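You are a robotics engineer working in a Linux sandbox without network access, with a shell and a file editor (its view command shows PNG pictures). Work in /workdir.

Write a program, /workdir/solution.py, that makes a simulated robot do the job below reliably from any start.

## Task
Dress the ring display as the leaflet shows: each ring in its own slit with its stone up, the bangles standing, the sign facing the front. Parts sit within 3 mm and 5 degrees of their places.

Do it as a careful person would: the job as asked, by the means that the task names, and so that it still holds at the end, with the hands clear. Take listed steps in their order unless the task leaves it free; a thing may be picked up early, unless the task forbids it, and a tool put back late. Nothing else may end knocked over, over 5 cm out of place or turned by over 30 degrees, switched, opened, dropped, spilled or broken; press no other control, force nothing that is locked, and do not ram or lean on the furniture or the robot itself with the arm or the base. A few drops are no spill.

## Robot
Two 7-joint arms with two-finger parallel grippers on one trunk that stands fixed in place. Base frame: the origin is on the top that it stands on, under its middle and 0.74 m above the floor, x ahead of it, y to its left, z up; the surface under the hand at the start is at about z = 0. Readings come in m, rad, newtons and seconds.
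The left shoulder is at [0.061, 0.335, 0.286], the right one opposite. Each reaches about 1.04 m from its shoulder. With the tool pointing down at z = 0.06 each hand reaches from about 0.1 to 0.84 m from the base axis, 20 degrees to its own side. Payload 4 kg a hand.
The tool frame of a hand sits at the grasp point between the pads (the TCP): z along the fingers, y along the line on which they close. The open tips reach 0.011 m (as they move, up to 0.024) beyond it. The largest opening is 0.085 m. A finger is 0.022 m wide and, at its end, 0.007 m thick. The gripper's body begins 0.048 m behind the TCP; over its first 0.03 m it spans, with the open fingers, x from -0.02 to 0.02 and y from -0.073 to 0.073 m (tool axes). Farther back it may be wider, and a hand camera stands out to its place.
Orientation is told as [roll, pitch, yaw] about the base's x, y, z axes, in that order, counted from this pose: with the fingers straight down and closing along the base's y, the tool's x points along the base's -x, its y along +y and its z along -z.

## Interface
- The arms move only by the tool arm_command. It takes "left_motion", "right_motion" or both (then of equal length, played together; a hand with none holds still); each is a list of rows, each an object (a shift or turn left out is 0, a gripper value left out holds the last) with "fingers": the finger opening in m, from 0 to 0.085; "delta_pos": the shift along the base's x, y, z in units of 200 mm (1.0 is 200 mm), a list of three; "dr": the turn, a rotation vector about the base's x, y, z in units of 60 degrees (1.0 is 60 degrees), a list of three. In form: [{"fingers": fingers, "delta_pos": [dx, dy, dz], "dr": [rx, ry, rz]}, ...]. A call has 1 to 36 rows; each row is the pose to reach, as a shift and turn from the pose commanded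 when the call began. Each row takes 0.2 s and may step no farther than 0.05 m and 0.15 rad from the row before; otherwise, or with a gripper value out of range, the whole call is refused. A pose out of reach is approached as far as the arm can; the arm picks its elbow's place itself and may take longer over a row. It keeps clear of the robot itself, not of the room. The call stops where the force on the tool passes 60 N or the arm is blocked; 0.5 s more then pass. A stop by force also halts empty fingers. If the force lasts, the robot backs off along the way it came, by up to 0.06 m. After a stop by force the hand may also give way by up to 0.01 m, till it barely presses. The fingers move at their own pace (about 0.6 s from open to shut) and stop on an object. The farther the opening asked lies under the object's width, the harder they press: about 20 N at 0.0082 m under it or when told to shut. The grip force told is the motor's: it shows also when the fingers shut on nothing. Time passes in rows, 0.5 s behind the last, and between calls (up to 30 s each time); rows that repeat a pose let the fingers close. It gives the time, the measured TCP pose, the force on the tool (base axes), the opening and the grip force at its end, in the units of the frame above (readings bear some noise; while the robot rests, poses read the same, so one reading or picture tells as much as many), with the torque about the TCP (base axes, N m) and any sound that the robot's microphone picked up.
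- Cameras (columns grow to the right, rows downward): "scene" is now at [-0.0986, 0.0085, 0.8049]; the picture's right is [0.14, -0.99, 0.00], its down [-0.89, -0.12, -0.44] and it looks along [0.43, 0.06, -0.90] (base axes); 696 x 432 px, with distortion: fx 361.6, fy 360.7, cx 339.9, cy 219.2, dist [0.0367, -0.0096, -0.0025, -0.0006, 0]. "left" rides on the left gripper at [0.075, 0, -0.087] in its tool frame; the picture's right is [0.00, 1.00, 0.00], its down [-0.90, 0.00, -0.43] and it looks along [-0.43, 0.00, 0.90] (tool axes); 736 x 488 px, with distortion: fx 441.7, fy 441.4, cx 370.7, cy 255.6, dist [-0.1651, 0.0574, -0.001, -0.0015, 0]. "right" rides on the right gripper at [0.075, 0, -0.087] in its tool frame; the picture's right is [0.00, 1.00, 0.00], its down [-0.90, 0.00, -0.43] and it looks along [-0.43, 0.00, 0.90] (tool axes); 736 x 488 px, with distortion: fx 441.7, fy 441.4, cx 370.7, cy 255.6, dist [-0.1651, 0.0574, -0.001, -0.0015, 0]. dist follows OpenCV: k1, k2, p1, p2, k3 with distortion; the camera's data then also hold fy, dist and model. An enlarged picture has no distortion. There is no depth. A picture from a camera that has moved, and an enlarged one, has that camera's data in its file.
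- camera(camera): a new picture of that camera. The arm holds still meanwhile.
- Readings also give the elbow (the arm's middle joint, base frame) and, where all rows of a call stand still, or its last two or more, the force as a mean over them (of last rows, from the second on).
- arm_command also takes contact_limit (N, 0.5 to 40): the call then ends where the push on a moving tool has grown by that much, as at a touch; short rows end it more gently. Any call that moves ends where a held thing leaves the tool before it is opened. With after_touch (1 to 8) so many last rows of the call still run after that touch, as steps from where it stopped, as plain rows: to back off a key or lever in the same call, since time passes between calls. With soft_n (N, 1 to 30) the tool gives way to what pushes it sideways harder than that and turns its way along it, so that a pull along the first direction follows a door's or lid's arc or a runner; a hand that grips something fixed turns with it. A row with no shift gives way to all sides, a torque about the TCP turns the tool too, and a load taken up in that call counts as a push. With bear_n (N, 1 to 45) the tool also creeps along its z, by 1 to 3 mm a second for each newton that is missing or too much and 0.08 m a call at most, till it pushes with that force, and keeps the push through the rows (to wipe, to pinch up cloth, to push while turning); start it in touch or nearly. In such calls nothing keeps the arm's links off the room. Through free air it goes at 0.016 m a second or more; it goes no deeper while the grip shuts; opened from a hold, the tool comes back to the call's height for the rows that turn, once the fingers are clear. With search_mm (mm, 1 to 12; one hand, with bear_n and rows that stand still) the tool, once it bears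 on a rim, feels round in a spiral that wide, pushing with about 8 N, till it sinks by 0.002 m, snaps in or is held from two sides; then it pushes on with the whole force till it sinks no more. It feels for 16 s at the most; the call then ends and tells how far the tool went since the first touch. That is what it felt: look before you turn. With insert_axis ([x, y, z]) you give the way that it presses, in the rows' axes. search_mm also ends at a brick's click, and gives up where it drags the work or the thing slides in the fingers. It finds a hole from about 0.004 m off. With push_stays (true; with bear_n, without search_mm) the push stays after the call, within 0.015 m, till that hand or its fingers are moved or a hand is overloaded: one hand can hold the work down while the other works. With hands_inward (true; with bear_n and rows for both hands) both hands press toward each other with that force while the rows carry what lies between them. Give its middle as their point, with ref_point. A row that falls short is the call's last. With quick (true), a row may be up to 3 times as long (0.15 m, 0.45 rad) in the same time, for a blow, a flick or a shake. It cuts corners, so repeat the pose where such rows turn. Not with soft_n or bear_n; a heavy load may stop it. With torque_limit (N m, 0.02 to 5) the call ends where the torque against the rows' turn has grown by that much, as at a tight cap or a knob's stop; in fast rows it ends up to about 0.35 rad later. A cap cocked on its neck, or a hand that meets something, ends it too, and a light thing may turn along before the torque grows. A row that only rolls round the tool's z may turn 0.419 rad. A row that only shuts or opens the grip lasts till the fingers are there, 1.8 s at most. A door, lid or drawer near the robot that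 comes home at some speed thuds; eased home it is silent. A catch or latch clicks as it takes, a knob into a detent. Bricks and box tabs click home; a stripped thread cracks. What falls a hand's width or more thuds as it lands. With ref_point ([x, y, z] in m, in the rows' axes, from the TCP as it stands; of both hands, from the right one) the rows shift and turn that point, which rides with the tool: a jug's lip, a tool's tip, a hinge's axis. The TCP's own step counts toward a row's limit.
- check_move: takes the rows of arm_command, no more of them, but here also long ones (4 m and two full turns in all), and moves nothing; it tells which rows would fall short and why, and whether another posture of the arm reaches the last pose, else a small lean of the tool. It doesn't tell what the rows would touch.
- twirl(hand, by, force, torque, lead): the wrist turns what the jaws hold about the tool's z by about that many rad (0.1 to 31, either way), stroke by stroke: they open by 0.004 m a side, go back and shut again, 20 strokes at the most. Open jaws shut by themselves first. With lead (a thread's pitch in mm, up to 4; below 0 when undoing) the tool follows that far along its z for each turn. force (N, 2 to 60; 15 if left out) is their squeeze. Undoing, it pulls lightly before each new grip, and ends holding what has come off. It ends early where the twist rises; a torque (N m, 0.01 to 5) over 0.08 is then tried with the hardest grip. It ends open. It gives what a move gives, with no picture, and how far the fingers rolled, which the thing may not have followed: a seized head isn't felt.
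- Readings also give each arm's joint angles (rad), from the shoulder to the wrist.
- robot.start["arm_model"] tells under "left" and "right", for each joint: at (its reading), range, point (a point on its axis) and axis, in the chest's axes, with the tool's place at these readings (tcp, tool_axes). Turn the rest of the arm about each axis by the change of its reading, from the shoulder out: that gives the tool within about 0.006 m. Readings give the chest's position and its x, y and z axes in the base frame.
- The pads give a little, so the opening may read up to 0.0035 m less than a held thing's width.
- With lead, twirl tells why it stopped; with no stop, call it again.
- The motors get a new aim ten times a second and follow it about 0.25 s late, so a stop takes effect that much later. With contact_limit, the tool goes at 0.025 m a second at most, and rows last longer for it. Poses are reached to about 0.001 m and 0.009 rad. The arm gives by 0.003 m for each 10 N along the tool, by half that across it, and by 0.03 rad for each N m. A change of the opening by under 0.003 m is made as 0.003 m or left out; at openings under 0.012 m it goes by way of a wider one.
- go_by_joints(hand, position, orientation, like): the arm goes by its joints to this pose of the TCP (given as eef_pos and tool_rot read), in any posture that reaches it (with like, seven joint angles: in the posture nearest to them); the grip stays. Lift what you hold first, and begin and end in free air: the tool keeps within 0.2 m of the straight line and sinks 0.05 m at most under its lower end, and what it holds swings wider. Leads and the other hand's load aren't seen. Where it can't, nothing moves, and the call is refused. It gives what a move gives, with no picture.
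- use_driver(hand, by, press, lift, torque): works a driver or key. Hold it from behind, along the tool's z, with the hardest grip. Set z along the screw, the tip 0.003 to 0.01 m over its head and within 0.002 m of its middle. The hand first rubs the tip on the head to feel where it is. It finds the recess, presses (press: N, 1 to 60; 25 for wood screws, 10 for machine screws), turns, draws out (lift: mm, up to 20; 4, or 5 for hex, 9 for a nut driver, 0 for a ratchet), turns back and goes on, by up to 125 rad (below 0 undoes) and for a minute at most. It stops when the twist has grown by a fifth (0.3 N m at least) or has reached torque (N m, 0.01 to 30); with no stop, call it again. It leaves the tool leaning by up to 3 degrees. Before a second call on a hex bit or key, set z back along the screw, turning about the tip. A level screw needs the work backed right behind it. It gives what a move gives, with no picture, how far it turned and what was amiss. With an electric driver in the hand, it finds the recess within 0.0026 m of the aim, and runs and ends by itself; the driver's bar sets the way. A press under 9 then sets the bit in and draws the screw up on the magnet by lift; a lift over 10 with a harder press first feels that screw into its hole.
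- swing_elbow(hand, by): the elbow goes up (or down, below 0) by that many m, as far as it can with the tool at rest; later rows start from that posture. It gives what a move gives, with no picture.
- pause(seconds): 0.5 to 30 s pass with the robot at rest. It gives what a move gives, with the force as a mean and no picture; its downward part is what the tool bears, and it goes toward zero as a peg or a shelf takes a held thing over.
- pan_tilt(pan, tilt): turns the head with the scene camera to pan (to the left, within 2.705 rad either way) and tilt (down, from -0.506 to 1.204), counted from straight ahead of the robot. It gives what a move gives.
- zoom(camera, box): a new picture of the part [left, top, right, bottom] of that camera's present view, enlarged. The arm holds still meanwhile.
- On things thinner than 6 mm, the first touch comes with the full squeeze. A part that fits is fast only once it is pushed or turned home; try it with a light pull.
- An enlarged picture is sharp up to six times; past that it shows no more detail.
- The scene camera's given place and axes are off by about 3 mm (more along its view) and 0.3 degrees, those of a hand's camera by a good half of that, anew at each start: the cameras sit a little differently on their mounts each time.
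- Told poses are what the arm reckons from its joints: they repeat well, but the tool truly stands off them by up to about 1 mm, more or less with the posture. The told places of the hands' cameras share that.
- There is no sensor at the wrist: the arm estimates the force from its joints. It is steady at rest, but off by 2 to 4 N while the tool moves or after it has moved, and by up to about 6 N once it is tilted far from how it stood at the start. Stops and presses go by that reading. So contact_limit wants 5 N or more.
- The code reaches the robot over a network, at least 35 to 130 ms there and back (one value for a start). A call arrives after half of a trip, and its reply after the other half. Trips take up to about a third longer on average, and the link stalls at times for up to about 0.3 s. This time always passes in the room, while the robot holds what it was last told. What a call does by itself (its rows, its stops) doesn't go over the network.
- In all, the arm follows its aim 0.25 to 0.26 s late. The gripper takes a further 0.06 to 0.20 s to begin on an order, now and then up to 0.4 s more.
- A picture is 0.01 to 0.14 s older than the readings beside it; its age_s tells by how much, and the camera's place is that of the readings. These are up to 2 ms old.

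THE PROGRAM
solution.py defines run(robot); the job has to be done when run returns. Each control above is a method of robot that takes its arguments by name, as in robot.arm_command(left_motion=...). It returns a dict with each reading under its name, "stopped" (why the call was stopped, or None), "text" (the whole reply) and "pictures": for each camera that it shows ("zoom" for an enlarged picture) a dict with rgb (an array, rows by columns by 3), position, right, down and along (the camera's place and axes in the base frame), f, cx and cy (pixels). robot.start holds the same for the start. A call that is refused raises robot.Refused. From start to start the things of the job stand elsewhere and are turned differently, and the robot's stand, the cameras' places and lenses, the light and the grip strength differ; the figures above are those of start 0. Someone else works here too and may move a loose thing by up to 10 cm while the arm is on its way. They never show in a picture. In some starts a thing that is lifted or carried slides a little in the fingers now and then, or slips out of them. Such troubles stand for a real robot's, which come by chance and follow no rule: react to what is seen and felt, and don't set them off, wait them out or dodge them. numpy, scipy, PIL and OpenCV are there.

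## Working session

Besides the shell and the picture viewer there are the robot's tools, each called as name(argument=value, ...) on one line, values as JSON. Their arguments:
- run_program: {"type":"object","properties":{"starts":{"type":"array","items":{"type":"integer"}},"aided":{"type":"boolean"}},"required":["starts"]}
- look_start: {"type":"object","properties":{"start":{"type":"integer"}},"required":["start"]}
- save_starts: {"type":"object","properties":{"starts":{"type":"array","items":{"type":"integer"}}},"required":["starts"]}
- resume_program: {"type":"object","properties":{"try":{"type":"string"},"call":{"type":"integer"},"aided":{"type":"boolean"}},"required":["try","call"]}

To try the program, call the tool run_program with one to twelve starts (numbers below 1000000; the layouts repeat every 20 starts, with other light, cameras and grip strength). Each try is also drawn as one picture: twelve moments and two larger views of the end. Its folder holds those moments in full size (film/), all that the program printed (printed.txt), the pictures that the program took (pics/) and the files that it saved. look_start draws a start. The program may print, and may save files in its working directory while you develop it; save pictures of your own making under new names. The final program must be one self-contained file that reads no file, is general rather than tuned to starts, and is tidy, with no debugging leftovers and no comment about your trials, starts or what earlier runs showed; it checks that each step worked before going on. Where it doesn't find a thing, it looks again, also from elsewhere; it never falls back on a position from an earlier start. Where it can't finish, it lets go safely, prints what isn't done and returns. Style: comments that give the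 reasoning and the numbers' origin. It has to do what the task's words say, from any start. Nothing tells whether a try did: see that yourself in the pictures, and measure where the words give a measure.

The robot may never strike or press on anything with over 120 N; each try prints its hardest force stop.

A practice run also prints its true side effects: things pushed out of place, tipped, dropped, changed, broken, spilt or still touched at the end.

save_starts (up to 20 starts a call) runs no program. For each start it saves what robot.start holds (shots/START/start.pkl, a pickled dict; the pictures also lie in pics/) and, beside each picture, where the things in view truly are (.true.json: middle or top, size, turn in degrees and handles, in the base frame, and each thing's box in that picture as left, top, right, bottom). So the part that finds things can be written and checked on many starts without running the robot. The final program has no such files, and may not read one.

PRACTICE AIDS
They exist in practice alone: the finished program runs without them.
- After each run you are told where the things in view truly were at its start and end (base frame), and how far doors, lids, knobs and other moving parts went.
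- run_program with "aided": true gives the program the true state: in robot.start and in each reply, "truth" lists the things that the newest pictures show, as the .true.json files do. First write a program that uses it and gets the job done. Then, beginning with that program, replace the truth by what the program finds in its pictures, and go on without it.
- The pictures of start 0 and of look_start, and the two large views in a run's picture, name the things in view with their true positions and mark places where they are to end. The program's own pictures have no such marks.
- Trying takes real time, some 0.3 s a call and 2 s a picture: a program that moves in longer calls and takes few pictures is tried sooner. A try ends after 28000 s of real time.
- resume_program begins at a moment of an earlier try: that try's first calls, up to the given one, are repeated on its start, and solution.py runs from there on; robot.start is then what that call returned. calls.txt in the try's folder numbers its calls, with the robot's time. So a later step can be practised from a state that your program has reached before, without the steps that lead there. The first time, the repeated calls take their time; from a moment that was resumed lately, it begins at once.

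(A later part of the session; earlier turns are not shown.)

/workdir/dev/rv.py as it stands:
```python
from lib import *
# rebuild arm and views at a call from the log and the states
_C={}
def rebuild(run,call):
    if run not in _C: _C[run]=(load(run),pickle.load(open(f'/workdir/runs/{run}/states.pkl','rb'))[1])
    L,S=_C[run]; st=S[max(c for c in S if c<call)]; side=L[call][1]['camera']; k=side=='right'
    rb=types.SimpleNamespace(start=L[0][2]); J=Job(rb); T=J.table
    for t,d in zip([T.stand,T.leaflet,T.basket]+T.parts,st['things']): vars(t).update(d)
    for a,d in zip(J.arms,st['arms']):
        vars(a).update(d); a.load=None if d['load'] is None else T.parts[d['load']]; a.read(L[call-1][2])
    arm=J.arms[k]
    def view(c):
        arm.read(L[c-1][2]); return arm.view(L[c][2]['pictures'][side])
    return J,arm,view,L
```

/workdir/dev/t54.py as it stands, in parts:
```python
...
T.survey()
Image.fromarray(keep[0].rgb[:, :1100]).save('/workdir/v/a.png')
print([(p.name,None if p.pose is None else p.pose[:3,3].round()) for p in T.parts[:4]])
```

```bash
cd /workdir; sed -n 236,296p src/60_parts.py; cat dev/hook.py; cat dev/mk.sh; cat dev/t64.py; cat dev/x7.py
```

```text
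        """Take up a measured pose. The part is done if that is within the task's 3 mm and 5 degrees
        of its place, less the cameras' error. A ring rests rolled by up to 4.3 degrees, so tilt has
        little margin."""
        self.pose, self.done = at, False
        if self.place.host.pose is not None:
            seat = self.alike(self.place.pose)
            shift, turn = (at - seat)[:3, 3], rotvec(at @ inv(seat))
            self.done = (norm(shift) < 2.6 and abs(shift[2]) < 1.5 and abs(turn[2]) < 3 * DEG
                         and norm(turn[:2]) < self.kind.tilt * (1 + min(self.tries, 6) / 18) * DEG)
            if self.done and not self.kind.homes:
                # A host lies level in its place. Whichever way round it went in, its slots count from the front.
                self.pose = nudged(self.place.pose, shift * (1, 1, 0), turn * Z)


class Sign(Part):
    """Only its lettering tells which way round it is."""

    def nearest(self, ways):
        """The ways round in the order of how little it would have turned to get there."""
        before = self.last if self.pose is None else self.pose
        return ways if before is None else ways[apart(ways, before)[1].argsort()]

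    def read(self, view, at, others):
        """The ways round that the side in view allows; none if it shows too little."""
        ways = at @ CARD_TURNS
        facing = -unit(apply(inv(ways), view.eye[None]))[:, 0, 0]
        fronts, backs = ways[facing > 0], ways[facing < 0]
        points = apply(fronts, WORD)
        if (facing.max() < 0.35 or not view.shows(view.project(points)).all()
                or any(other.hides(points, view.eye).any() for other in others)):
            return []
        shades = np.log(lookup(view.rgb, view.project(points)).mean(-1) + 5).reshape(len(fronts), -1, 5)
        # From point to point the word changes the brightness by 10 % or more, the blank patch opposite by under 2 %.
        ink = abs(np.diff(shades, axis=1)).mean((1, 2))
        ink -= np.roll(ink, 2)
        # No word shows on its back, nor in a glare; then it is left to the edges.
        return [fronts[ink.argmax()]] if ink.max() > 0.04 else [at, *self.nearest(backs)[:2]]

    def fitted(self, views, guess, shift, turn, others, tries):
        found = super().fitted(views, guess, shift, turn, others, tries)
        fits = [fit(SIGN, views, way, shift, turn, others, tries) for way in self.read(views[0], found.pose, others)]
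        return max(fits, key=lambda one: one.score, default=found)

    def seated(self, seat):
        return seat @ self.kind.sways @ inv(seat) @ self.nearest(seat @ CARD_TURNS[::2])[0]


def leaflet_steps(stand):
    """The parts with their places, in the leaflet's order. Its rows run from front to back."""
    frames = [Part("frame", FRAMES, Place(stand, pose((*recess.mean(0)[:2], 4.5)), 5)) for recess in FRAME_RECESSES]
    pads = [Part("pad", PADS, Place(frame, pose(3.5 * Z), 14.6, 4.5)) for frame in frames]
    rows = ("orange", "red", "pink", "pearl"), ("black", "purple", "green", "blue")
    rings = [Part(stone + " ring", PEARL_RINGS if stone == "pearl" else RINGS, Place(pad, pose((x, 0, 10)), 9.3, 0.8))
             for pad, row in zip(pads, rows) for stone, x in zip(row, SLITS)]
    block = Part("block", BLOCKS, Place(stand, pose((*BLOCK_RECESS.mean(0)[:2], 8)), 5))
    bangles = [Part(metal + " bangle", BANGLES, Place(block, pose((x, 0, 31.3)), 12.4))
               for metal, x in zip(("gold", "silver"), BANGLE_SLOTS)]
    sign = Sign("sign", SIGNS, Place(stand, pose(SOCKET + 38.5 * Z), 10))
    return frames + pads + rings + [block] + bangles + [sign]




# ---- development only
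import pickle as _pk, time as _tm, traceback as _tb
_EV = []
class _Rec:
    def __init__(s, robot): s._r = robot; s.start = robot.start; s.Refused = robot.Refused; s.t = 0; s.n = 0; s.truth = None; s.f = open('log.pkls', 'wb'); s.add(('start', {}, robot.start))
    def add(s, x): _pk.dump(x, s.f); s.n += 1
    def __getattr__(s, name):
        def call(**kw):
            try: r = getattr(s._r, name)(**kw)
            except s.Refused as e:
                s.add((name, kw, 'REFUSED ' + str(e))); _note('REFUSED', name, e); raise
            if name == 'camera': s.truth = r.get('truth')
            if name == 'arm_command': s.last = r
            q = dict(r); s.t = r.get('time', s.t)
            q['pictures'] = {k: dict(p, rgb=cv2.imencode('.png', p['rgb'])[1]) for k, p in (r.get('pictures') or {}).items() if name in ('camera', 'zoom')}
            s.add((name, kw, q))
            if name == 'swing_elbow': _note('  swing', r['text'][:0], r[kw['hand'] + '_elbow'])
            if name == 'check_move' and 'fall short' in r['text']: _note('  check:', r['text'][:260].replace('\n', ' '))
            return r
        return call
def _sh(T): return 'None' if T is None else '(%.1f %.1f %.1f|%.1f %.1f %.1f)' % (*T[:3, 3], *Rotation.from_matrix(T[:3, :3]).as_euler('xyz', True))
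def _note(*a): _EV.append('%4d %6.1f ' % (_REC.n - 1 + _BASE, _REC.t) + ' '.join(map(str, a))); open('events.txt', 'a').write(_EV[-1] + '\n')
def _wrap(cls, name, after=None, before=None):
    f = getattr(cls, name)
    def g(self, *a, **k):
        b = before(self, *a, **k) if before else None
        if isinstance(b, str): _note(b)
        try: r = f(self, *a, **k)
        except Trouble as e:
            if not hasattr(e, 'told'): e.told = 1; _note('TROUBLE', e)
            raise
        if after:
            try: m = after(self, r, b, *a, **k)
            except Exception as e: m = 'HOOK ' + name + ' ' + repr(e)
            if m: _note(m)
        return r
    setattr(cls, name, g)
_fit = fit; _FITS = []
def fit(shape, views, guesses, *a, **k):
    r = _fit(shape, views, guesses, *a, **k); _FITS.append(r); return r
_q = lambda i=-1: 'q%.2f c%.2f s%.2f' % (_FITS[i].quality, _FITS[i].coverage, _FITS[i].score)
def _rel(part):
    if part.pose is None or part.place.host.pose is None: return ''
    d = inv(part.alike(part.place.pose)) @ part.pose
    return 'off ' + _sh(d) if norm(d[:3, 3]) < 30 else ''
def _tr(p):
    tr = _REC.truth
    if not tr or p.pose is None: return ''
    tr = tr['things'] if isinstance(tr, dict) else tr
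    key = {'frame': 'frame', 'pad': 'ring pad', 'block': 'block', 'sign': 'sign'}.get(p.name, p.name.split()[0] + ' ')
    c = apply(p.pose, p.shape.bounds.mean(0)[None])[0]
    b = min([x for x in tr if key in x['name']] or [None], key=lambda x: x and norm(np.array(x['centre']) * 1000 - c))
    return 'T %s tilt %s' % ((np.array(b['centre']) * 1000).round().astype(int), b['tilt']) if b else 'T unseen'
_J = []
_wrap(Job, 'run', before=lambda s: _J.append(s))
_wrap(Planner, 'plan', after=lambda s, pl, b, p: 'NO PLAN ' + p.name if not pl else '%s %s %s %s w%.0f c%.1f C%.0f tool %s -> %s %s' % ('PUT' if pl.arm.load else 'TAKE', p.name, _sh(p.pose), pl.arm.side, pl.grip.width, pl.grip.cost, pl.cost, _sh(p.pose @ pl.grip.tool @ DOWN), _sh(pl.goal @ pl.grip.tool @ DOWN), ('HANDOVER ' + _sh(pl.goal @ pl.next_grip.tool @ DOWN) if pl.next_grip else '' if pl.place is p.place else 'REFUGE')))
_wrap(Job, 'anchor', after=lambda s, r, b, arm, *a: '  anchor %s %s %s bias %s' % (arm.side, r, _q(), arm.bias.round(1)))
def _mine(p, n=3):
    k = [f for f in _FITS[-n:] if f.pose is p.pose]
    F = _FITS[-n:] if n else []
    if len(F) > 3: F = [F[0], max(F[1:], key=lambda f: f.score + 9 * (norm(f.pose[:3, 3] - p.pose[:3, 3]) < 1e-6))]
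    return ' / '.join(('*' if norm(f.pose[:3, 3] - p.pose[:3, 3]) < 1e-6 else '') + 'q%.2f c%.2f s%.2f' % (f.quality, f.coverage, f.score) for f in F)
_wrap(Job, "see", before=lambda s, *a, **k: len(_FITS), after=lambda s, r, b, arm, p, vs, *a, **k: '  see %s %s %s m%.2f %s%s %s' % (p.name, _sh(p.pose), _mine(p, len(_FITS) - b), max(p.match(v, p.pose) for v in vs), 'DONE ' * int(p.done), _rel(p), _tr(p)))
_wrap(Job, 'see_host', before=lambda s, arm, h, v: h.pose, after=lambda s, r, b, arm, h, v: '  host d %s %s' % (_sh(inv(b) @ h.pose), _q()) if h is not s.table.stand else None)
_wrap(Job, 'see_load', before=lambda s, arm, v: (arm.hold, len(_FITS)), after=lambda s, r, b, arm, v: '  load d %s %s %s' % (_sh(inv(b[0]) @ arm.hold), _mine(arm.load, len(_FITS) - b[1]), _rel(arm.load)) + _tr(arm.load))
_wrap(Job, 'grasp', before=lambda s, arm, p, g, t: t, after=lambda s, r, b, arm, p, g, t: '  grasp gap %.1f F%.0f err %s' % (arm.gap, _REC.last[arm.side + '_finger_force'], _sh(inv(b) @ arm.pose)))
_wrap(Job, 'set_down', before=lambda s, a: 'SET DOWN'); _wrap(Job, 'search_from', after=lambda s, r, b, x, y: 'SEARCHED %.0f %.0f lost %s' % (x, y, [p.name for p in s.table.parts if p.pose is None]))
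_wrap(Job, 'release', before=lambda s, arm: '  release %s F %s' % (_rel(arm.load), arm.force))
_wrap(Arm, 'go_by_joints'); _wrap(Job, 'travel'); _wrap(Job, 'park'); _wrap(Job, 'put'); _wrap(Job, 'step')
_wrap(Arm, 'follow', after=lambda s, r, b, *a, **k: '  touch F %s %s' % (s.force, _rel(s.load) if s.load else '') if r else None)
_wrap(Arm, 'calibrate', after=lambda s, r, b, p: '  calibrate %s %s %s' % (s.side, _q(), s.mount[:3, 3].round(2)))
_wrap(Table, 'survey', before=lambda s: [p.pose for p in s.parts], after=lambda s, r, b: 'SURVEY ' + _sh(s.stand.pose) + ' ' + '; '.join('%s %s' % (p.name, _sh(p.pose)) for p, o in zip(s.parts, b) if p.pose is None or p.pose is not o))
_wrap(Part, 'lose', before=lambda s: '  lose %s %s' % (s.name, ' / '.join('q%.2f c%.2f v%.2f' % (f.quality, f.coverage, f.evenness) for f in _FITS[-2:])))
_AF = 'bias mount parked hold failed aim shut_at white'.split()
_STATES = {}
def _save(J):
    import copy
    T = J.table
    _STATES[_REC.n - 1 + _BASE] = copy.deepcopy(dict(table={k: v for k, v in vars(T).items() if k in ()}, things=[{k: v for k, v in vars(t).items() if k in 'pose done last missed tries daring'.split()} for t in [T.stand, T.leaflet, T.basket] + T.parts],
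        arms=[dict({k: v for k, v in vars(a).items() if k in _AF}, load=T.parts.index(a.load) if a.load else None) for a in J.arms]))
def _restore(J, st):
    T = J.table; vars(T).update(st['table'])
    for t, d in zip([T.stand, T.leaflet, T.basket] + T.parts, st['things']): vars(t).update(d)
    for a, d in zip(J.arms, st['arms']):
        vars(a).update(d); a.load = None if d['load'] is None else T.parts[d['load']]; a.read(_REC.start)
_wrap(Job, 'step', before=lambda s, p: _save(s))
_RESUME, _BASE = globals().get('_RESUME'), globals().get('_BASE', 0)
if _RESUME and _RESUME != "none":
    import base64 as _b64
    Job.insist = (lambda f: lambda s, a, *r: True if (a.__name__ == 'calibrate' or not getattr(s, 'began', 0) and not setattr(s, 'began', 1)) else f(s, a, *r))(Job.insist)
    _wrap(Job, '__init__', after=lambda s, r, b, rb: _restore(s, _pk.loads(_b64.b64decode(_RESUME))))
_pr = print
def print(*a):
    if not str(a[0]).startswith('Setback'): _pr(*a)
    elif _tb.format_exc().rstrip().split('\n')[-1].find('Trouble') < 0: _pr(*a); _note(_tb.format_exc())
def _limit(s, p):
    if _REC.t > globals().get('_TMAX', 1300): raise SystemError('time')
_wrap(Job, 'step', before=_limit)
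_run = globals().get('experiment', run)
def run(robot):
    global _REC
    np.set_printoptions(precision=1, suppress=True, linewidth=200)
    _REC = _Rec(robot); t = _tm.time(); open('events.txt', 'w')
    if _RESUME:
        _REC.start = dict(robot.pause(seconds=0.5), pictures={k: robot.camera(camera=k)['pictures'][k] for k in ('left', 'right')}); _REC.f = open('log.pkls', 'wb'); _REC.n = 0; _REC.add(('start', {}, _REC.start)); globals()['_BASE'] += 3
    try: _run(_REC)
    except Exception as e: _note(_tb.format_exc()); print('CRASH', repr(e))
    finally:
        _note('END real %.0f cpu %.0f' % (_tm.time() - t, _tm.process_time()))
        _REC.f.close(); _pk.dump((_BASE, _STATES), open('states.pkl', 'wb'))
#!/bin/bash
# mk.sh [extra.py|-] [run call]  builds solution.py with the recorder (and a saved state); mk.sh final builds the plain file
cd /workdir
if [ "$1" = final ]; then cat src/[0-9]*.py > solution.py; else
 cat src/[0-9]*.py > solution.py
 [ -n "$1" -a "$1" != - ] && cat $1 >> solution.py
 [ -n "$2" ] && python - $2 $3 >> solution.py <<'P'
import sys,pickle,glob,base64
b,S=pickle.load(open(glob.glob(f'/workdir/runs/{sys.argv[1]}*/states.pkl')[0],'rb')); c=int(sys.argv[2])
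if c not in S: print(list(S),file=sys.stderr)
print('\n_RESUME, _BASE = %r, %d'%(base64.b64encode(pickle.dumps(S[c])),c))
P
 cat dev/hook.py >> solution.py
fi
python -m py_compile solution.py && wc -l solution.py
from sv import *
import os
from PIL import Image
def pic(f):
    j=json.load(open(f[:-4]+'.json')); j['rgb']=np.array(Image.open(f).convert('RGB')); return j
def one(d):
    fs=sorted(glob.glob(d+'/pics/*_zoom.png'),key=lambda f:int(os.path.basename(f).split('_')[0])); out=[]
    for which,some in (('first',fs[:8]),('last',fs[-8:])):
        v=overhead([View.of(pic(f)) for f in some],WORK_AREA,20,0.7); T=Table(None); sign=T.parts[-1]
        if which=='first':
            f=fit(STAND,[v],sweep(DECK,v,pose(DECK_TOP*Z,np.arange(-45,46,5)[:,None]*DEG*Z),8)[:3],5,DEG); st=f.pose
        T.stand.pose=st; v.white=T.deck_colour(v)
        seat=st@pose(SIGNS.homes[0]) if which=='first' else sign.place.pose
        if which=='last':
            for p in T.parts[:-1]: p.pose=p.place.pose
        F=[fit(SIGN,[v],seat@db,0.8,5*DEG,T.near(seat[:3,3],sign),12) for db in SIGNS.doubles]
        sc=np.array([f.score-0.015*apart(seat,f.pose)[1] for f in F])
        # the other way about: believed upside down
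        out.append('%s %.2f(%d) raw%.2f q%.2f c%.2f'%(which[0],sc[0]-sc[1:].max(),sc[1:].argmax()+1,F[0].score-F[2].score,F[0].quality,F[0].coverage))
    return os.path.basename(d)[9:]+' '+' '.join(out)
if __name__=='__main__':
    from multiprocessing import Pool
    R=Pool(4).map(one,sorted(glob.glob('/workdir/runs/029*')+glob.glob('/workdir/runs/034*')+glob.glob('/workdir/runs/035*')))
    for a,b in zip(R[::2],R[1::2]): print(a,'|',b)

# ---- development only: how well do edge pinches hold the flat card
_RESUME, _TMAX = "none", 9000
_init = Table.__init__
def _i(self, robot):
    _init(self, robot)
    self.stand.pose = pose((268, 0, DECK_TOP))
    for p in self.parts[:-1]: p.pose = p.place.pose; p.done = True
Table.__init__ = _i
def experiment(robot):
    J = Job(Controls(robot)); _J.append(J); T = J.table; sign = T.parts[-1]
    J.survey()
    for a in J.arms: J.calibrate(a)
    arm = J.arms[1]; J.park(J.arms[0])
    for rep in range(2):
      for width, off, lean in ((75, -21, 0), (75, 21, 0), (75, 0, 0), (70, 21, 0)):
        for back in (0.2, -0.8, -2):
          try:
            cands = [g for d in (X, -X) for g in (flat_pinches(off * Y, Z, d, 75) if width == 75 else flat_pinches(off * Z, Y, d, 70))[:2]]
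            cands = [T.suited(sign, g) for g in cands]
            c = J.planner.rate(sign, sign.pose[None], cands)[1, 0] + [g.cost for g in cands]; grip = cands[c.argmin()]
            tool = J.approach(arm, sign, grip); so = tip(width) - tip(arm.gap); before = sign.pose
            t = arm.go(tool @ pose((so + 2.5) * Z), 2, TOUCH); z0 = arm.pose[2, 3] - tip(arm.gap); f0 = arm.force[2]
            arm.go(arm.aim @ pose(((inv(arm.aim) @ arm.pose)[2, 3] - so - back) * Z))
            arm.fingers(width - 12); z1 = arm.pose[2, 3] - tip(arm.gap); f1 = arm.force[2]; g1 = arm.gap
            arm.go(nudged(arm.aim, 12 * Z), 4); held = 0
            for k in range(6):
                if arm.gap < width - 5: break
                held += 1
                s = (1, -1)[k % 2]
                try: arm.go(nudged(arm.aim, (0, 12 * s, 0), 0.26 * s * Z))
                except Trouble: pass
            ok = arm.gap > width - 5
            print('w%d off%d back%.1f touch%d z %.1f F%.0f -> z %.1f F%.0f gap %.1f held %d %s' % (width, off, back, t, z0, f0, z1, f1, g1, held, 'OK' if ok else 'SLIP'))
            if ok: arm.go(nudged(arm.aim, -11 * Z), 4)
            arm.fingers(OPEN); arm.go(nudged(arm.aim, 70 * Z))
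            sign.pose = before
            J.see(arm, sign, [J.look(arm)], 12, 15 * DEG)
          except Trouble as e:
            print('trouble', e); arm.fingers(OPEN); sign.lose(); J.survey()
```

```bash
cd /workdir; wc -l runs/046_start164/calls.txt runs/046_start169/calls.txt; head -5 runs/046_start169/calls.txt; grep -n "pan_tilt" runs/046_start169/calls.txt | head -30;  grep -n "pan_tilt" runs/046_start164/calls.txt | head -40; ls runs/046_start169/pics | wc -l; ls runs/046_start164/pics | wc -l; ls runs/046_start169/pics | tail -30
```

```text
 1542 runs/046_start164/calls.txt
  893 runs/046_start169/calls.txt
 2435 total
1 0.1 s check_move
2 3.7 s arm_command
3 7.2 s arm_command
4 11.1 s go_by_joints
5 11.2 s check_move
9:9 22.7 s pan_tilt
422:422 563.2 s pan_tilt
660:660 924.3 s pan_tilt
761:761 1111.4 s pan_tilt
862:862 1298.6 s pan_tilt
884:884 1326.9 s pan_tilt
12:12 25.8 s pan_tilt
620:620 852.9 s pan_tilt
746:746 1057.6 s pan_tilt
767:767 1085.0 s pan_tilt
788:788 1112.8 s pan_tilt
825:825 1163.2 s pan_tilt
907:907 1358.9 s pan_tilt
949:949 1518.0 s pan_tilt
976:976 1595.1 s pan_tilt
1071:1071 1880.0 s pan_tilt
1172:1172 2151.1 s pan_tilt
1231:1231 2419.7 s pan_tilt
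1263:1263 2531.8 s pan_tilt
1289:1289 2564.7 s pan_tilt
1313:1313 2642.1 s pan_tilt
1337:1337 2715.5 s pan_tilt
1412:1412 3068.1 s pan_tilt
1440:1440 3159.4 s pan_tilt
1459:1459 3199.0 s pan_tilt
1491:1491 3288.2 s pan_tilt
1533:1533 3447.8 s pan_tilt
386
794
925_zoom.json
925_zoom.png
926_zoom.json
926_zoom.png
927_zoom.json
927_zoom.png
928_zoom.json
928_zoom.png
929_zoom.json
929_zoom.png
936_left.json
936_left.png
943_scene.json
943_scene.png
944_zoom.json
944_zoom.png
945_zoom.json
945_zoom.png
946_zoom.json
946_zoom.png
947_zoom.json
947_zoom.png
948_zoom.json
948_zoom.png
949_zoom.json
949_zoom.png
950_zoom.json
950_zoom.png
951_zoom.json
951_zoom.png
```

View /workdir/runs/046_start169/film.png

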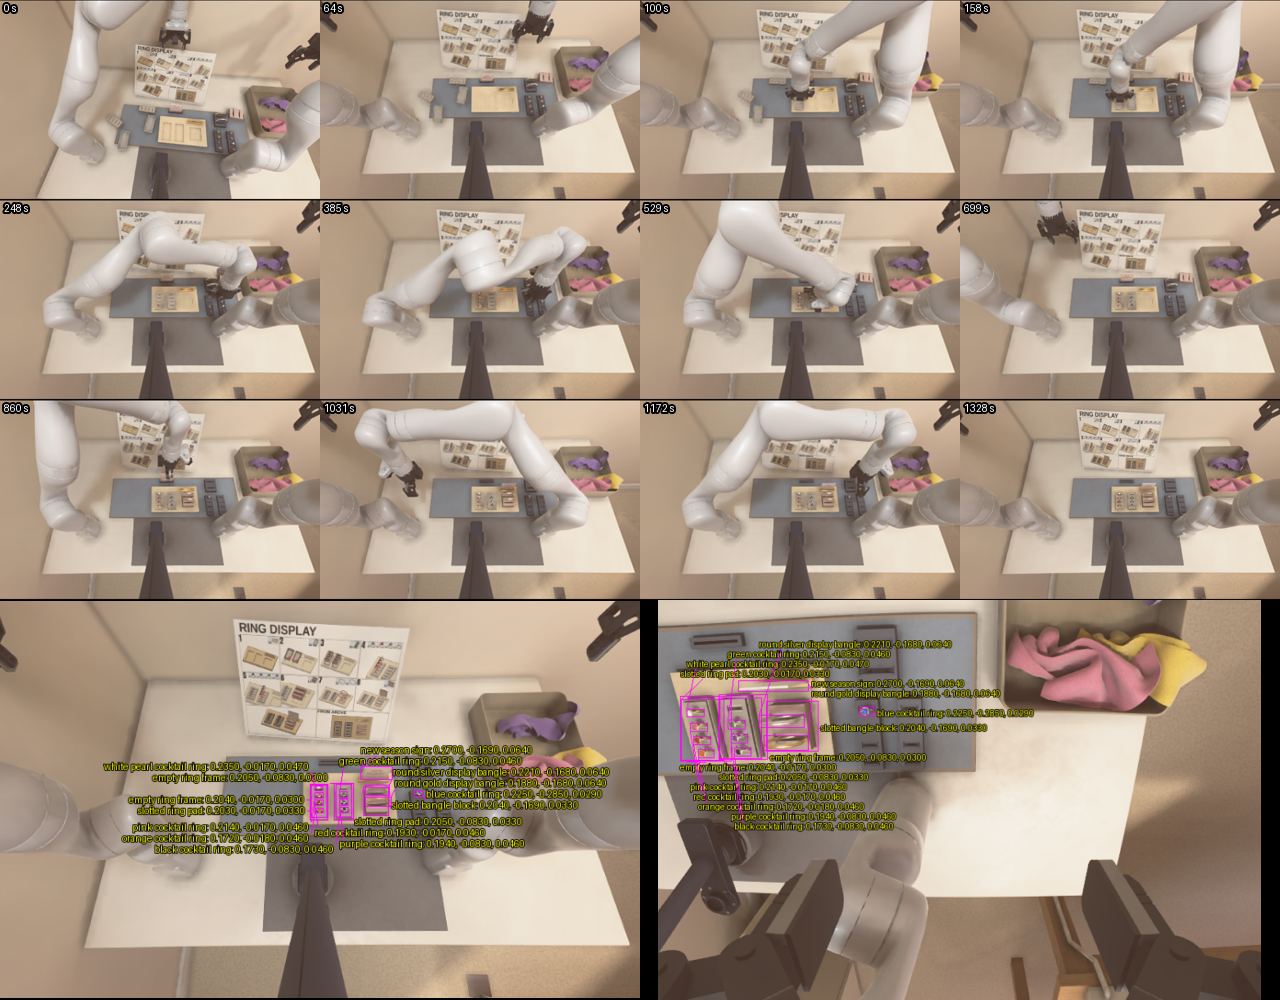

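```bash
cd /workdir; sed -n 385,423p runs/046_start169/calls.txt | tr '\n' ';'; echo; ls runs/046_start169/pics | grep png | sort -n | awk -F_ '{printf "%s ", $0}' | sed 's/.png//g' | cut -c1-3000; cat dev/sv.py; cat runs/046_start169/pics/000_left.json; sed -n 1,351p src/30_vision.py
```

```text
385 504.2 s camera;386 504.9 s check_move;387 505.9 s arm_command;388 507.0 s pause;389 507.1 s camera;390 509.7 s arm_command;391 510.7 s arm_command;392 512.1 s arm_command;393 513.1 s arm_command;394 513.4 s check_move;395 516.6 s arm_command;396 519.8 s arm_command;397 523.0 s arm_command;398 526.2 s arm_command;399 527.4 s pause;400 527.5 s camera;401 528.7 s arm_command;402 529.8 s pause;403 529.9 s camera;404 530.8 s check_move;405 534.0 s arm_command;406 537.2 s arm_command;407 540.6 s arm_command;408 541.7 s pause;409 541.8 s camera;410 543.0 s arm_command;411 544.1 s pause;412 544.2 s camera;413 546.1 s arm_command;414 548.5 s arm_command;415 550.7 s arm_command;416 552.1 s arm_command;417 553.2 s pause;418 553.3 s camera;419 554.0 s check_move;420 558.2 s arm_command;421 562.0 s go_by_joints;422 563.2 s pan_tilt;423 563.3 s camera;
000_left 000_right 000_scene 013_scene 014_zoom 015_zoom 016_zoom 017_zoom 018_zoom 019_zoom 020_zoom 021_zoom 022_zoom 031_left 043_right 049_right 054_right 064_right 067_right 074_right 080_right 085_right 095_right 098_right 105_right 111_right 115_right 125_right 128_right 135_right 142_right 147_right 157_right 160_right 167_right 178_left 182_left 192_left 195_left 202_left 207_left 211_left 225_left 228_left 234_left 243_left 247_left 256_left 259_left 266_left 271_left 275_left 284_left 287_left 293_left 300_left 304_left 314_left 317_left 323_left 330_left 334_left 342_left 345_left 352_left 357_left 361_left 372_left 375_left 381_left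 386_left 393_left 398_left 409_left 412_left 418_left 427_left 431_left 442_left 446_left 452_left 455_left 461_left 467_scene 468_zoom 469_zoom 470_zoom 471_zoom 472_zoom 473_zoom 474_zoom 475_zoom 481_right 486_right 492_right 502_left 508_left 513_left 522_right 528_right 534_right 544_left 553_right 563_left 568_left 574_left 578_left 588_left 591_left 597_left 604_left 609_left 617_left 621_left 627_left 632_left 636_left 645_left 648_left 654_left 660_left 664_left 672_left 675_left 681_left 686_left 690_left 698_left 701_left 708_left 714_scene 715_zoom 716_zoom 717_zoom 718_zoom 719_zoom 720_zoom 721_zoom 722_zoom 728_right 733_right 738_right 749_left 754_left 759_left 768_right 773_right 780_right 789_left 798_right 808_left 813_left 818_scene 819_zoom 820_zoom 821_zoom 822_zoom 823_zoom 824_zoom 825_zoom 826_zoom 832_right 837_right 842_right 852_left 858_left 863_left 872_right 877_right 883_right 893_left 902_right 911_left 916_left 921_scene 922_zoom 923_zoom 924_zoom 925_zoom 926_zoom 927_zoom 928_zoom 929_zoom 936_left 943_scene 944_zoom 945_zoom 946_zoom 947_zoom 948_zoom 949_zoom 950_zoom 951_zoom 
from rv import *
class Replay:
    def __init__(s,L,c): s.L,s.c,s.start=L,c,L[0][2]
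    def __getattr__(s,n):
        def f(**k):
            while s.L[s.c][0]!=n: s.c+=1
            s.c+=1; return s.L[s.c-1][2]
        return f
def state(run,call,L=None):
    L=L or load(run); B,S=pickle.load(open(f'/workdir/runs/{run}/states.pkl','rb'))
    J=Job(Replay(L,0)); T=J.table; st=S[max(c for c in S if c<call)]
    for t,d in zip([T.stand,T.leaflet,T.basket]+T.parts,st['things']): vars(t).update(d)
    for a,d in zip(J.arms,st['arms']):
        vars(a).update(d); a.load=None if d['load'] is None else T.parts[d['load']]
    return J,L,B
def scene(J,L,c):
    T=J.table
    while L[c][0]!='pan_tilt': c-=1
    T.robot=Replay(L,c); wide,view,found=T.overview()
    view.camera=T.stand.pose@inv(found.pose)@view.camera; view=overhead([view],WORK_AREA,20,0.7); view.white=T.deck_colour(view); return view
def hand(J,L,c):
    while L[c][0]!='camera': c-=1
    side=L[c][1]['camera']; arm=J.arms[side=='right']; arm.read(L[c-1][2]); return arm,arm.view(L[c][2]['pictures'][side])
def truth(L,c):
    while L[c][0]!='camera': c-=1
    tr=L[c][2].get('truth') or []; tr=tr['things'] if isinstance(tr,dict) else tr
    return [((np.array(x['centre'])*1000).round().tolist(),x['tilt']) for x in tr if 'sign' in x['name']]
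def sh(T): return 'None' if T is None else '(%.0f %.0f %.0f) n%s up%s'%(*T[:3,3],(-T[:3,0]).round(1),T[:3,2].round(1))
{"position": [0.4683, -0.0158, 0.3817], "right": [-0.0003, 1.0, -0.0018], "down": [0.9027, 0.0011, 0.4303], "along": [0.4303, -0.0014, -0.9027], "f": 441.7, "cx": 370.7, "cy": 255.6, "fy": 441.4, "dist": [-0.1651, 0.0574, -0.001, -0.0015, 0], "model": "radial", "age_s": 0.04}# ---------------------------------------------------------------- vision

BLURS = (12, 8, 5, 3, 1.8, 1)   # px; a fit goes from coarse to fine
CLUTTER = 0.3                   # the edge support that a wrong pose gets by chance
BORDER = np.array([40, 20])     # px; straightening a barrel-shaped picture pushes its rim outward
TINT = 0.25                     # the right colour counts about as much as a clear outline


class View:
    """A picture as an ideal pinhole camera at a known pose would have taken it."""

    def __init__(self, rgb, usable, camera, focal, centre):
        self.rgb, self.usable, self.camera, self.focal = rgb, usable, camera, focal
        self.centre = np.array(centre, float)
        self.white = None   # the colour that the deck's top has for this camera
        self.fields = {}

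    @classmethod
    def of(cls, picture, camera=None):
        if camera is None:
            camera = told_camera(picture)
        rgb, focal = picture["rgb"], picture["f"]
        centre = np.array([picture["cx"], picture["cy"]])
        usable = np.full(rgb.shape[:2], 255, np.uint8)
        if "dist" in picture:
            lens = np.array([[focal, 0, centre[0]], [0, picture["fy"], centre[1]], [0, 0, 1]])
            centre = centre + BORDER
            ideal = np.array([[focal, 0, centre[0]], [0, focal, centre[1]], [0, 0, 1]])
            maps = cv2.initUndistortRectifyMap(lens, np.array(picture["dist"], float), None, ideal,
                                               tuple(rgb.shape[1::-1] + 2 * BORDER), cv2.CV_32FC1)
            rgb = cv2.remap(rgb, *maps, cv2.INTER_CUBIC, borderMode=cv2.BORDER_REPLICATE)
            usable = cv2.remap(usable, *maps, cv2.INTER_NEAREST)
        return cls(rgb, cv2.erode(usable, np.ones((5, 5)), borderValue=0), camera, focal, centre)

    @property
    def eye(self):
        return self.camera[:3, 3]

    @property
    def lens(self):
        return np.array([[self.focal, 0, self.centre[0]], [0, self.focal, self.centre[1]], [0, 0, 1]])

    def pixels(self, local):
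        """Where points in the camera's own frame show."""
        return local[..., :2] / np.maximum(local[..., 2:], 1) * self.focal + self.centre

    def project(self, points):
        return self.pixels(apply(inv(self.camera), points))

    def rays(self, pixels):
        flat = (pixels - self.centre) / self.focal
        return np.concatenate([flat, np.ones_like(flat[..., :1])], -1) @ self.camera[:3, :3].T

    def at_height(self, pixels, z):
        rays = self.rays(pixels)
        return self.eye + rays * (z - self.eye[2])[..., None] / np.minimum(rays[..., 2:], -0.05)

    def shows(self, pixels):
        return lookup(self.usable, pixels, cv2.INTER_NEAREST) > 0

    def blank(self, points, margin=3):
        """Leave out the part of the picture that a convex body covers."""
        local = apply(inv(self.camera), points)
        if local[:, 2].min() > 5:
            hull = cv2.convexHull(np.clip(self.pixels(local), -9999, 9999).astype(np.int32))
            cv2.fillConvexPoly(self.usable, hull, 0)
            cv2.polylines(self.usable, [hull], True, 0, 2 * margin)

    @cached_property
    def edgels(self):
        """Edge points, found to a part of a pixel, with their doubled direction."""
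        # Logarithms make an edge in the hand's shadow count like one in the light.
        image = cv2.GaussianBlur(np.log(self.rgb.astype(np.float32) + 20), (0, 0), 0.9)
        gx, gy = (cv2.Scharr(image, -1, dx, 1 - dx, scale=1 / 32) for dx in (1, 0))
        tensor = cv2.GaussianBlur(np.dstack([(gx * gx - gy * gy).sum(2), 2 * (gx * gy).sum(2)]), (0, 0), 0.6)
        strength = np.sqrt(cv2.magnitude(tensor[..., 0].copy(), tensor[..., 1].copy()))
        grain = max(2.5 * np.median(strength), 0.006)
        rows, columns = np.nonzero((strength > 0.6 * grain) & (self.usable > 0))
        doubled, here = unit(tensor[rows, columns]), strength[rows, columns]
        heading = np.arctan2(doubled[:, 1], doubled[:, 0]) / 2
        across = np.stack([np.cos(heading), np.sin(heading)], 1)
        where = np.stack([columns, rows], 1)
        before, after = lookup(strength, where - across), lookup(strength, where + across)
        ridge = (here > before) & (here >= after)
        offset = 0.5 * (before - after)[ridge] / (before - 2 * here + after)[ridge]
        # The soft rim of a shadow does not stand out from the slope beside it.
        beside = np.minimum(lookup(strength, where - 3 * across), lookup(strength, where + 3 * across))
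        weight = 1 / (1 + (grain / np.maximum(here - beside, 1e-4)[ridge]) ** 3)
        return where[ridge] + across[ridge] * offset[:, None], doubled[ridge] * weight[:, None]

    def keeping(self, which):
        rest = View(self.rgb, self.usable.copy(), self.camera, self.focal, self.centre)
        rest.edgels, rest.white = [values[which] for values in self.edgels], self.white
        return rest

    def edges(self, blur):
        """The edgels blurred so that a clear line peaks at 1, as a map of doubled directions."""
        if blur not in self.fields:
            self.fields[blur] = spread_edgels(*self.edgels, self.usable.shape, blur)
        return self.fields[blur]


def overhead(views, area, z, grain):
    """One view, looking straight down with `grain` mm a pixel, of the area (x0, y0, x1, y1)
    at height z, put together from views that were all taken from the same place."""
    eye = views[0].eye
    width, height = int((area[3] - area[1]) / grain), int((area[2] - area[0]) / grain)
    camera = pose(eye)
    camera[:3, :3] = np.column_stack([-Y, -X, -Z])
    whole = View(None, None, camera, (eye[2] - z) / grain, (np.array(area[:1:-1]) - eye[1::-1]) / grain)
    total, weights = np.zeros((height, width, 3), np.float32), np.zeros((height, width, 1), np.float32)
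    for view in views:
        warp = view.lens @ view.camera[:3, :3].T @ camera[:3, :3] @ inv(whole.lens)
        # Each fades out toward its rim, so that unlike exposures leave no seam.
        fade = cv2.distanceTransform(view.usable, cv2.DIST_L2, 3).clip(0, 40) ** 2
        rgb, fade = (cv2.warpPerspective(image, warp, (width, height), flags=how | cv2.WARP_INVERSE_MAP)
                     for image, how in ((view.rgb, cv2.INTER_CUBIC), (fade, cv2.INTER_LINEAR)))
        total += rgb * fade[..., None]
        weights += fade[..., None]
    whole.rgb = (total / np.maximum(weights, 1e-3)).round().astype(np.uint8)
    whole.white = views[0].white
    whole.usable = cv2.erode((weights[..., 0] > 4).astype(np.uint8), np.ones((5, 5)), borderValue=0)
    return whole


def told_camera(picture):
    camera = pose(np.array(picture["position"]) * 1000)
    axes = np.column_stack([picture[axis] for axis in ("right", "down", "along")])
    camera[:3, :3] = Rotation.from_matrix(axes).as_matrix()
    return camera


def lookup(image, pixels, how=cv2.INTER_LINEAR):
    """The image's values at an array of (column, row) positions, 0 outside."""
    flat = np.clip(pixels, -9, 30000).astype(np.float32).reshape(-1, 2)
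    count = len(flat)
    grid = np.resize(flat, (count // 1024 + 1, 1024, 2))    # OpenCV limits a map's width
    values = cv2.remap(image, grid, None, how)
    return values.reshape((-1,) + image.shape[2:])[:count].reshape(pixels.shape[:-1] + image.shape[2:])


def spread_edgels(where, doubled, shape, blur):
    height, width = shape
    image = np.zeros((height * width, 2), np.float32)
    where = np.clip(where, 0, (width - 1.01, height - 1.01))
    whole, part = where.astype(int), where % 1
    for step in itertools.product((0, 1), repeat=2):
        share = np.where(step, part, 1 - part).prod(1)
        np.add.at(image, (whole + step) @ (1, width), (doubled * share[:, None]).astype(np.float32))
    image = cv2.GaussianBlur(image.reshape(height, width, 2), (0, 0), blur) * np.float32(2.6 * blur)
    return image / np.maximum(norm(image, axis=2, keepdims=True) / np.float32(1.3), 1)


def agreement(edges, normals):
    """How well edge map values back up lines with these normals; 0 from 30 degrees off."""
    nx, ny = normals[..., 0], normals[..., 1]
    along = edges[..., 0] * (nx * nx - ny * ny) + edges[..., 1] * 2 * nx * ny
    return np.maximum(2 * along - np.hypot(edges[..., 0], edges[..., 1]), 0)


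class Sighting:
    """A shape's edges as one view would show them, at each of a stack of poses."""

    def __init__(self, view, shape, poses, others=()):
        self.view, self.shape = view, shape
        eyes = apply(inv(poses), view.eye[None])
        points, planes = shape.outline(eyes)
        # An edge that only just peeps out would borrow the support of the edge before it.
        aside = 0.09 * norm(eyes, axis=-1, keepdims=True) * planes
        self.behind = shape.hides(points, eyes + aside, own=True) | shape.hides(points, eyes - aside, own=True)
        world = apply(poses, points)
        for other in others:
            self.behind |= other.hides(world, view.eye)
        self.seen = ~self.behind & view.shows(view.project(world))

    def drawn(self, poses):
        """Each edge point's pixel, its normal in the picture, and how many px it moves along
        that normal with a shift and turn of the shape in its own frame."""
        view = self.view
        to_camera = inv(view.camera) @ poses
        points, planes = self.shape.outline(apply(inv(poses), view.eye[None]))
        local = apply(to_camera, points)
        normals = (planes @ np.swapaxes(to_camera[:, :3, :3], 1, 2))[..., :2]
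        length = norm(normals, axis=-1, keepdims=True) + 1e-9
        slopes = np.concatenate([planes, np.cross(points, planes)], -1)
        slopes *= view.focal / (np.maximum(local[..., 2:], 1) * length)
        return view.pixels(local), normals / length, slopes

    def measure(self, poses, blur):
        """Each edge point's support, the way to the edge near it in px, and its slopes."""
        pixels, normals, slopes = self.drawn(poses)
        probes = pixels + np.array([-blur, 0, blur])[:, None, None, None] * normals
        before, here, after = agreement(lookup(self.view.edges(blur), probes), normals)
        # For a blurred line the probes' centroid lies at 0.55 of the way to it.
        way = blur * (after - before) / (before + here + after + 0.05) / 0.55
        return np.minimum(here, 1) * self.seen, way, slopes


@dataclass
class Fit:
    pose: np.ndarray
    quality: float      # mean support of the edges that should show, 0 to 1
    coverage: float     # the share of the shape's edges that should show, summed over views
    evenness: float     # 1 if the support is spread all round; 0 if it is that of some straight edge or corner
    score: float


def evenness(sighting, at, support, seen):
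    if not support.any():
        return 0
    pixels, normals = (values[0] @ (1, 1j) for values in sighting.drawn(at[None])[:2])
    # Support along one line gives 1 for the first; that along two sides of a square, 0.6 for the second.
    one_way = abs(np.average(normals ** 2, weights=support))
    one_side = abs(np.average(pixels, weights=support) - pixels[seen].mean()) / (pixels[seen].std() + 1e-6)
    return np.clip(min(1 - one_way, 0.65 - one_side) / 0.3, 0, 1)


def fit(shape, views, guesses, shift, turn, others=(), tries=24, axes=np.eye(3), pivot=np.zeros(3)):
    """The pose of a shape that best explains the views.

    shift and turn tell how far off a guess may be at its pivot, along and about the axes.
    Many tries start about the guesses and slide down ever less blurred edge maps. Blur
    merges neighbouring edges, so at each step the worse tries start anew near the better.
    """
    guesses = np.reshape(guesses, (-1, 4, 4))
    slack = np.concatenate([np.broadcast_to(shift, 3), np.broadcast_to(turn, 3)])
    scale = max(view.focal / norm(view.eye - guesses[0, :3, 3]) for view in views)
    reach = scale * max(slack[:3].max(), slack[3:].max() * shape.radius / 2)
    blurs = [blur for blur in BLURS if blur <= max(0.7 * reach, 3)]
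    random = np.random.default_rng(0)
    poses = origins = guesses

    def strain():
        turns = rotvec(poses @ inv(origins))
        return np.hstack([((poses - origins) @ (*pivot, 1))[:, :3] @ axes, turns @ axes]) / slack

    for blur in blurs:
        which = np.arange(max(tries, len(poses))) % len(poses)
        jitter = random.normal(size=(len(which), 6)) * slack * min(0.9, 2.5 * blur / reach)
        jitter[:len(poses)] = 0
        poses = nudged(poses[which] @ pose(pivot), jitter[:, :3] @ axes.T, jitter[:, 3:] @ axes.T) @ pose(-pivot)
        origins = origins[which]
        sightings = [Sighting(view, shape, poses, others) for view in views]
        # Neighbouring points err together: a view is worth some 40 separate ones.
        worth = 40 / len(shape.points) / (0.4 * blur) ** 2
        for _ in range(4):
            prior = np.zeros((len(poses), 6, 6))
            prior[:, :3, :3] = prior[:, 3:, 3:] = axes.T @ poses[:, :3, :3]
            prior[:, :3, 3:] = prior[:, :3, :3] @ np.cross(np.eye(3), pivot).T
            prior /= slack[:, None]
            matrix = np.swapaxes(prior, 1, 2) @ prior
            pull = -np.swapaxes(prior, 1, 2) @ strain()[..., None]
            for sighting in sightings:
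                support, way, slopes = sighting.measure(poses, blur)
                weighted = np.swapaxes(slopes * (worth * support)[..., None], 1, 2)
                matrix, pull = matrix + weighted @ slopes, pull + weighted @ way[..., None]
            step = np.linalg.solve(matrix, pull)[..., 0]
            poses = poses @ pose(step[:, :3], step[:, 3:])
        supports = [sighting.measure(poses, blur)[0] for sighting in sightings]
        backed = sum(support.mean(1) for support in supports)
        shown = sum(sighting.seen.mean(1) for sighting in sightings)
        scores = backed - CLUTTER * shown - 0.003 * (strain() ** 2).sum(1)
        # Tries that have met count once.
        order = np.argsort(-scores)
        marks = apply(poses[order], corners(shape.bounds))
        met = norm(marks[:, None] - marks, axis=3).max(2) < 0.5 * blur / scale
        order = order[~np.tril(met, -1).any(1)][:len(poses) // 2]
        poses, origins = poses[order], origins[order]
    best = order[0]
    even = max(evenness(sighting, poses[0], support[best], sighting.seen[best])
               for sighting, support in zip(sightings, supports))
    return Fit(poses[0], backed[best] / max(shown[best], 0.05), shown[best], even, scores[best])


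def unexplained(view, things):
    """The view without the edgels that these things account for."""
    where, doubled = view.edgels
    tree, keep = KDTree(where), np.ones(len(where), bool)
    for thing in things:
        sighting = Sighting(view, thing.shape, thing.pose[None])
        pixels, normals, _ = (values[sighting.seen] for values in sighting.drawn(thing.pose[None]))
        pairs = KDTree(pixels).sparse_distance_matrix(tree, 15, output_type="ndarray")
        point, edgel = pairs["i"], pairs["j"]
        keep[edgel[(abs(np.sum((where[edgel] - pixels[point]) * normals[point], 1)) < 2.2)
                   & (agreement(unit(doubled[edgel]), normals[point]) > 0.5)]] = False
    return view.keeping(keep)


def steady(view, earlier):
    """Which edgels of a view an earlier one has in the same place."""
    where, doubled = view.edgels
    return np.sum(lookup(earlier.edges(1), where) * unit(doubled), 1) > 0.12


def likeness(rgb, colour):
    """How like a colour, or the likest of several, the values are, from 0 to 1. Shade matters less than hue."""
    ratios = np.log((rgb[..., None, :] + np.float32(5)) / np.float32(colour + 5))
    shade = ratios.mean(-1, keepdims=True)
    return np.exp(-(((ratios - 0.7 * shade) / 0.2) ** 2).sum(-1)).max(-1)


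def match(view, shape, at, colour):
    """How well a shape at that pose has that colour. A glint may cover some of its tinted points."""
    pixels = view.project(apply(at, shape.tinted))
    values = np.sort(likeness(lookup(view.rgb, pixels), view.white * colour) * view.shows(pixels))
    return values[len(values) // 3:].mean()


def sweep(shape, view, stances, blur, colour=None):
    """Poses of a shape that an overhead view hints at, the likeliest first.

    The shape's edges slide over the view in each stance (a turn and a height). They are
    drawn anew for each tile of the view, since a thing's sides show more toward the rim.
    """
    stride, (height, width) = max(int(0.8 * blur), 2), view.usable.shape
    scale = view.focal / view.eye[2] / stride
    size = int(view.eye[2] / 6 * scale)
    margin = size + int(3 * shape.radius * scale)
    # One map for each of twelve edge directions, an empty one for hidden points, one for colour.
    edges = view.edges(blur)[::stride, ::stride]
    maps = [np.minimum(agreement(edges, np.float32([np.cos(angle), np.sin(angle)])), 1) - np.float32(CLUTTER)
            for angle in np.arange(12) * np.pi / 12]
    maps.append(0 * maps[0])
    if colour is not None:
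        maps.append(np.float32(TINT) * likeness(view.rgb[::stride, ::stride], view.white * colour))
    maps = np.pad(maps, ((0, 0), (margin, margin), (margin, margin)), constant_values=-CLUTTER)
    windows = sliding_window_view(maps, (size, size), (1, 2))

    def slid(which, pixels):
        places = np.clip(np.round(pixels / stride).astype(int) + margin - size // 2, 0,
                         np.array(windows.shape[2:0:-1]) - 1)
        return np.array([windows[one, at[:, 1], at[:, 0]].mean(0) for one, at in zip(which, places)])

    hints = []
    for corner in itertools.product(range(0, width // stride, size), range(0, height // stride, size)):
        poses = stances.copy()
        poses[:, :3, 3] = view.at_height((np.array(corner) + size // 2) * stride, stances[:, 2, 3])
        sighting = Sighting(view, shape, poses)
        pixels, normals, _ = sighting.drawn(poses)
        directions = np.round(np.arctan2(normals[..., 1], normals[..., 0]) * 12 / np.pi).astype(int) % 12
        scores = slid(np.where(sighting.behind, 12, directions), pixels)
        if colour is not None:
            scores += slid([13] * len(poses), view.project(apply(poses, shape.tinted)))
        best = scores.max(0)
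        for row, column in np.argwhere((best == cv2.dilate(best, np.ones((9, 9)))) & (best > 0)):
            hint = stances[scores[:, row, column].argmax()].copy()
            hint[:3, 3] = view.at_height((np.array(corner) + (column, row)) * stride, hint[2, 3])
            hints.append((best[row, column], hint))
    return [hint for _, hint in sorted(hints, key=lambda scored: -scored[0])]
```

```bash
cd /workdir; cat dev/rv.py | head -40; cat > dev/u1.py <<'E'
import sys,cv2,numpy as np
d=sys.argv[1]; ims=[cv2.imread(f'/workdir/runs/{d}/pics/{n}.png') for n in sys.argv[2:]]
ims=[cv2.resize(i,(736,int(736*i.shape[0]/i.shape[1]))) for i in ims]
h=max(i.shape[0] for i in ims); ims=[np.pad(i,((0,h-i.shape[0]),(0,0),(0,0))) for i in ims]
for i,n in zip(ims,sys.argv[2:]): cv2.putText(i,n,(5,20),0,0.7,(0,255,255),2)
if len(ims)%2: ims.append(0*ims[0])
cv2.imwrite('/workdir/v/a.png',np.vstack([np.hstack(ims[k:k+2]) for k in range(0,len(ims),2)]))
E
python dev/u1.py 046_start169 412_left 418_left 442_left 446_left
```

```text
from lib import *
# rebuild arm and views at a call from the log and the states
_C={}
def rebuild(run,call):
    if run not in _C: _C[run]=(load(run),pickle.load(open(f'/workdir/runs/{run}/states.pkl','rb'))[1])
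    L,S=_C[run]; st=S[max(c for c in S if c<call)]; side=L[call][1]['camera']; k=side=='right'
    rb=types.SimpleNamespace(start=L[0][2]); J=Job(rb); T=J.table
    for t,d in zip([T.stand,T.leaflet,T.basket]+T.parts,st['things']): vars(t).update(d)
    for a,d in zip(J.arms,st['arms']):
        vars(a).update(d); a.load=None if d['load'] is None else T.parts[d['load']]; a.read(L[call-1][2])
    arm=J.arms[k]
    def view(c):
        arm.read(L[c-1][2]); return arm.view(L[c][2]['pictures'][side])
    return J,arm,view,L
```

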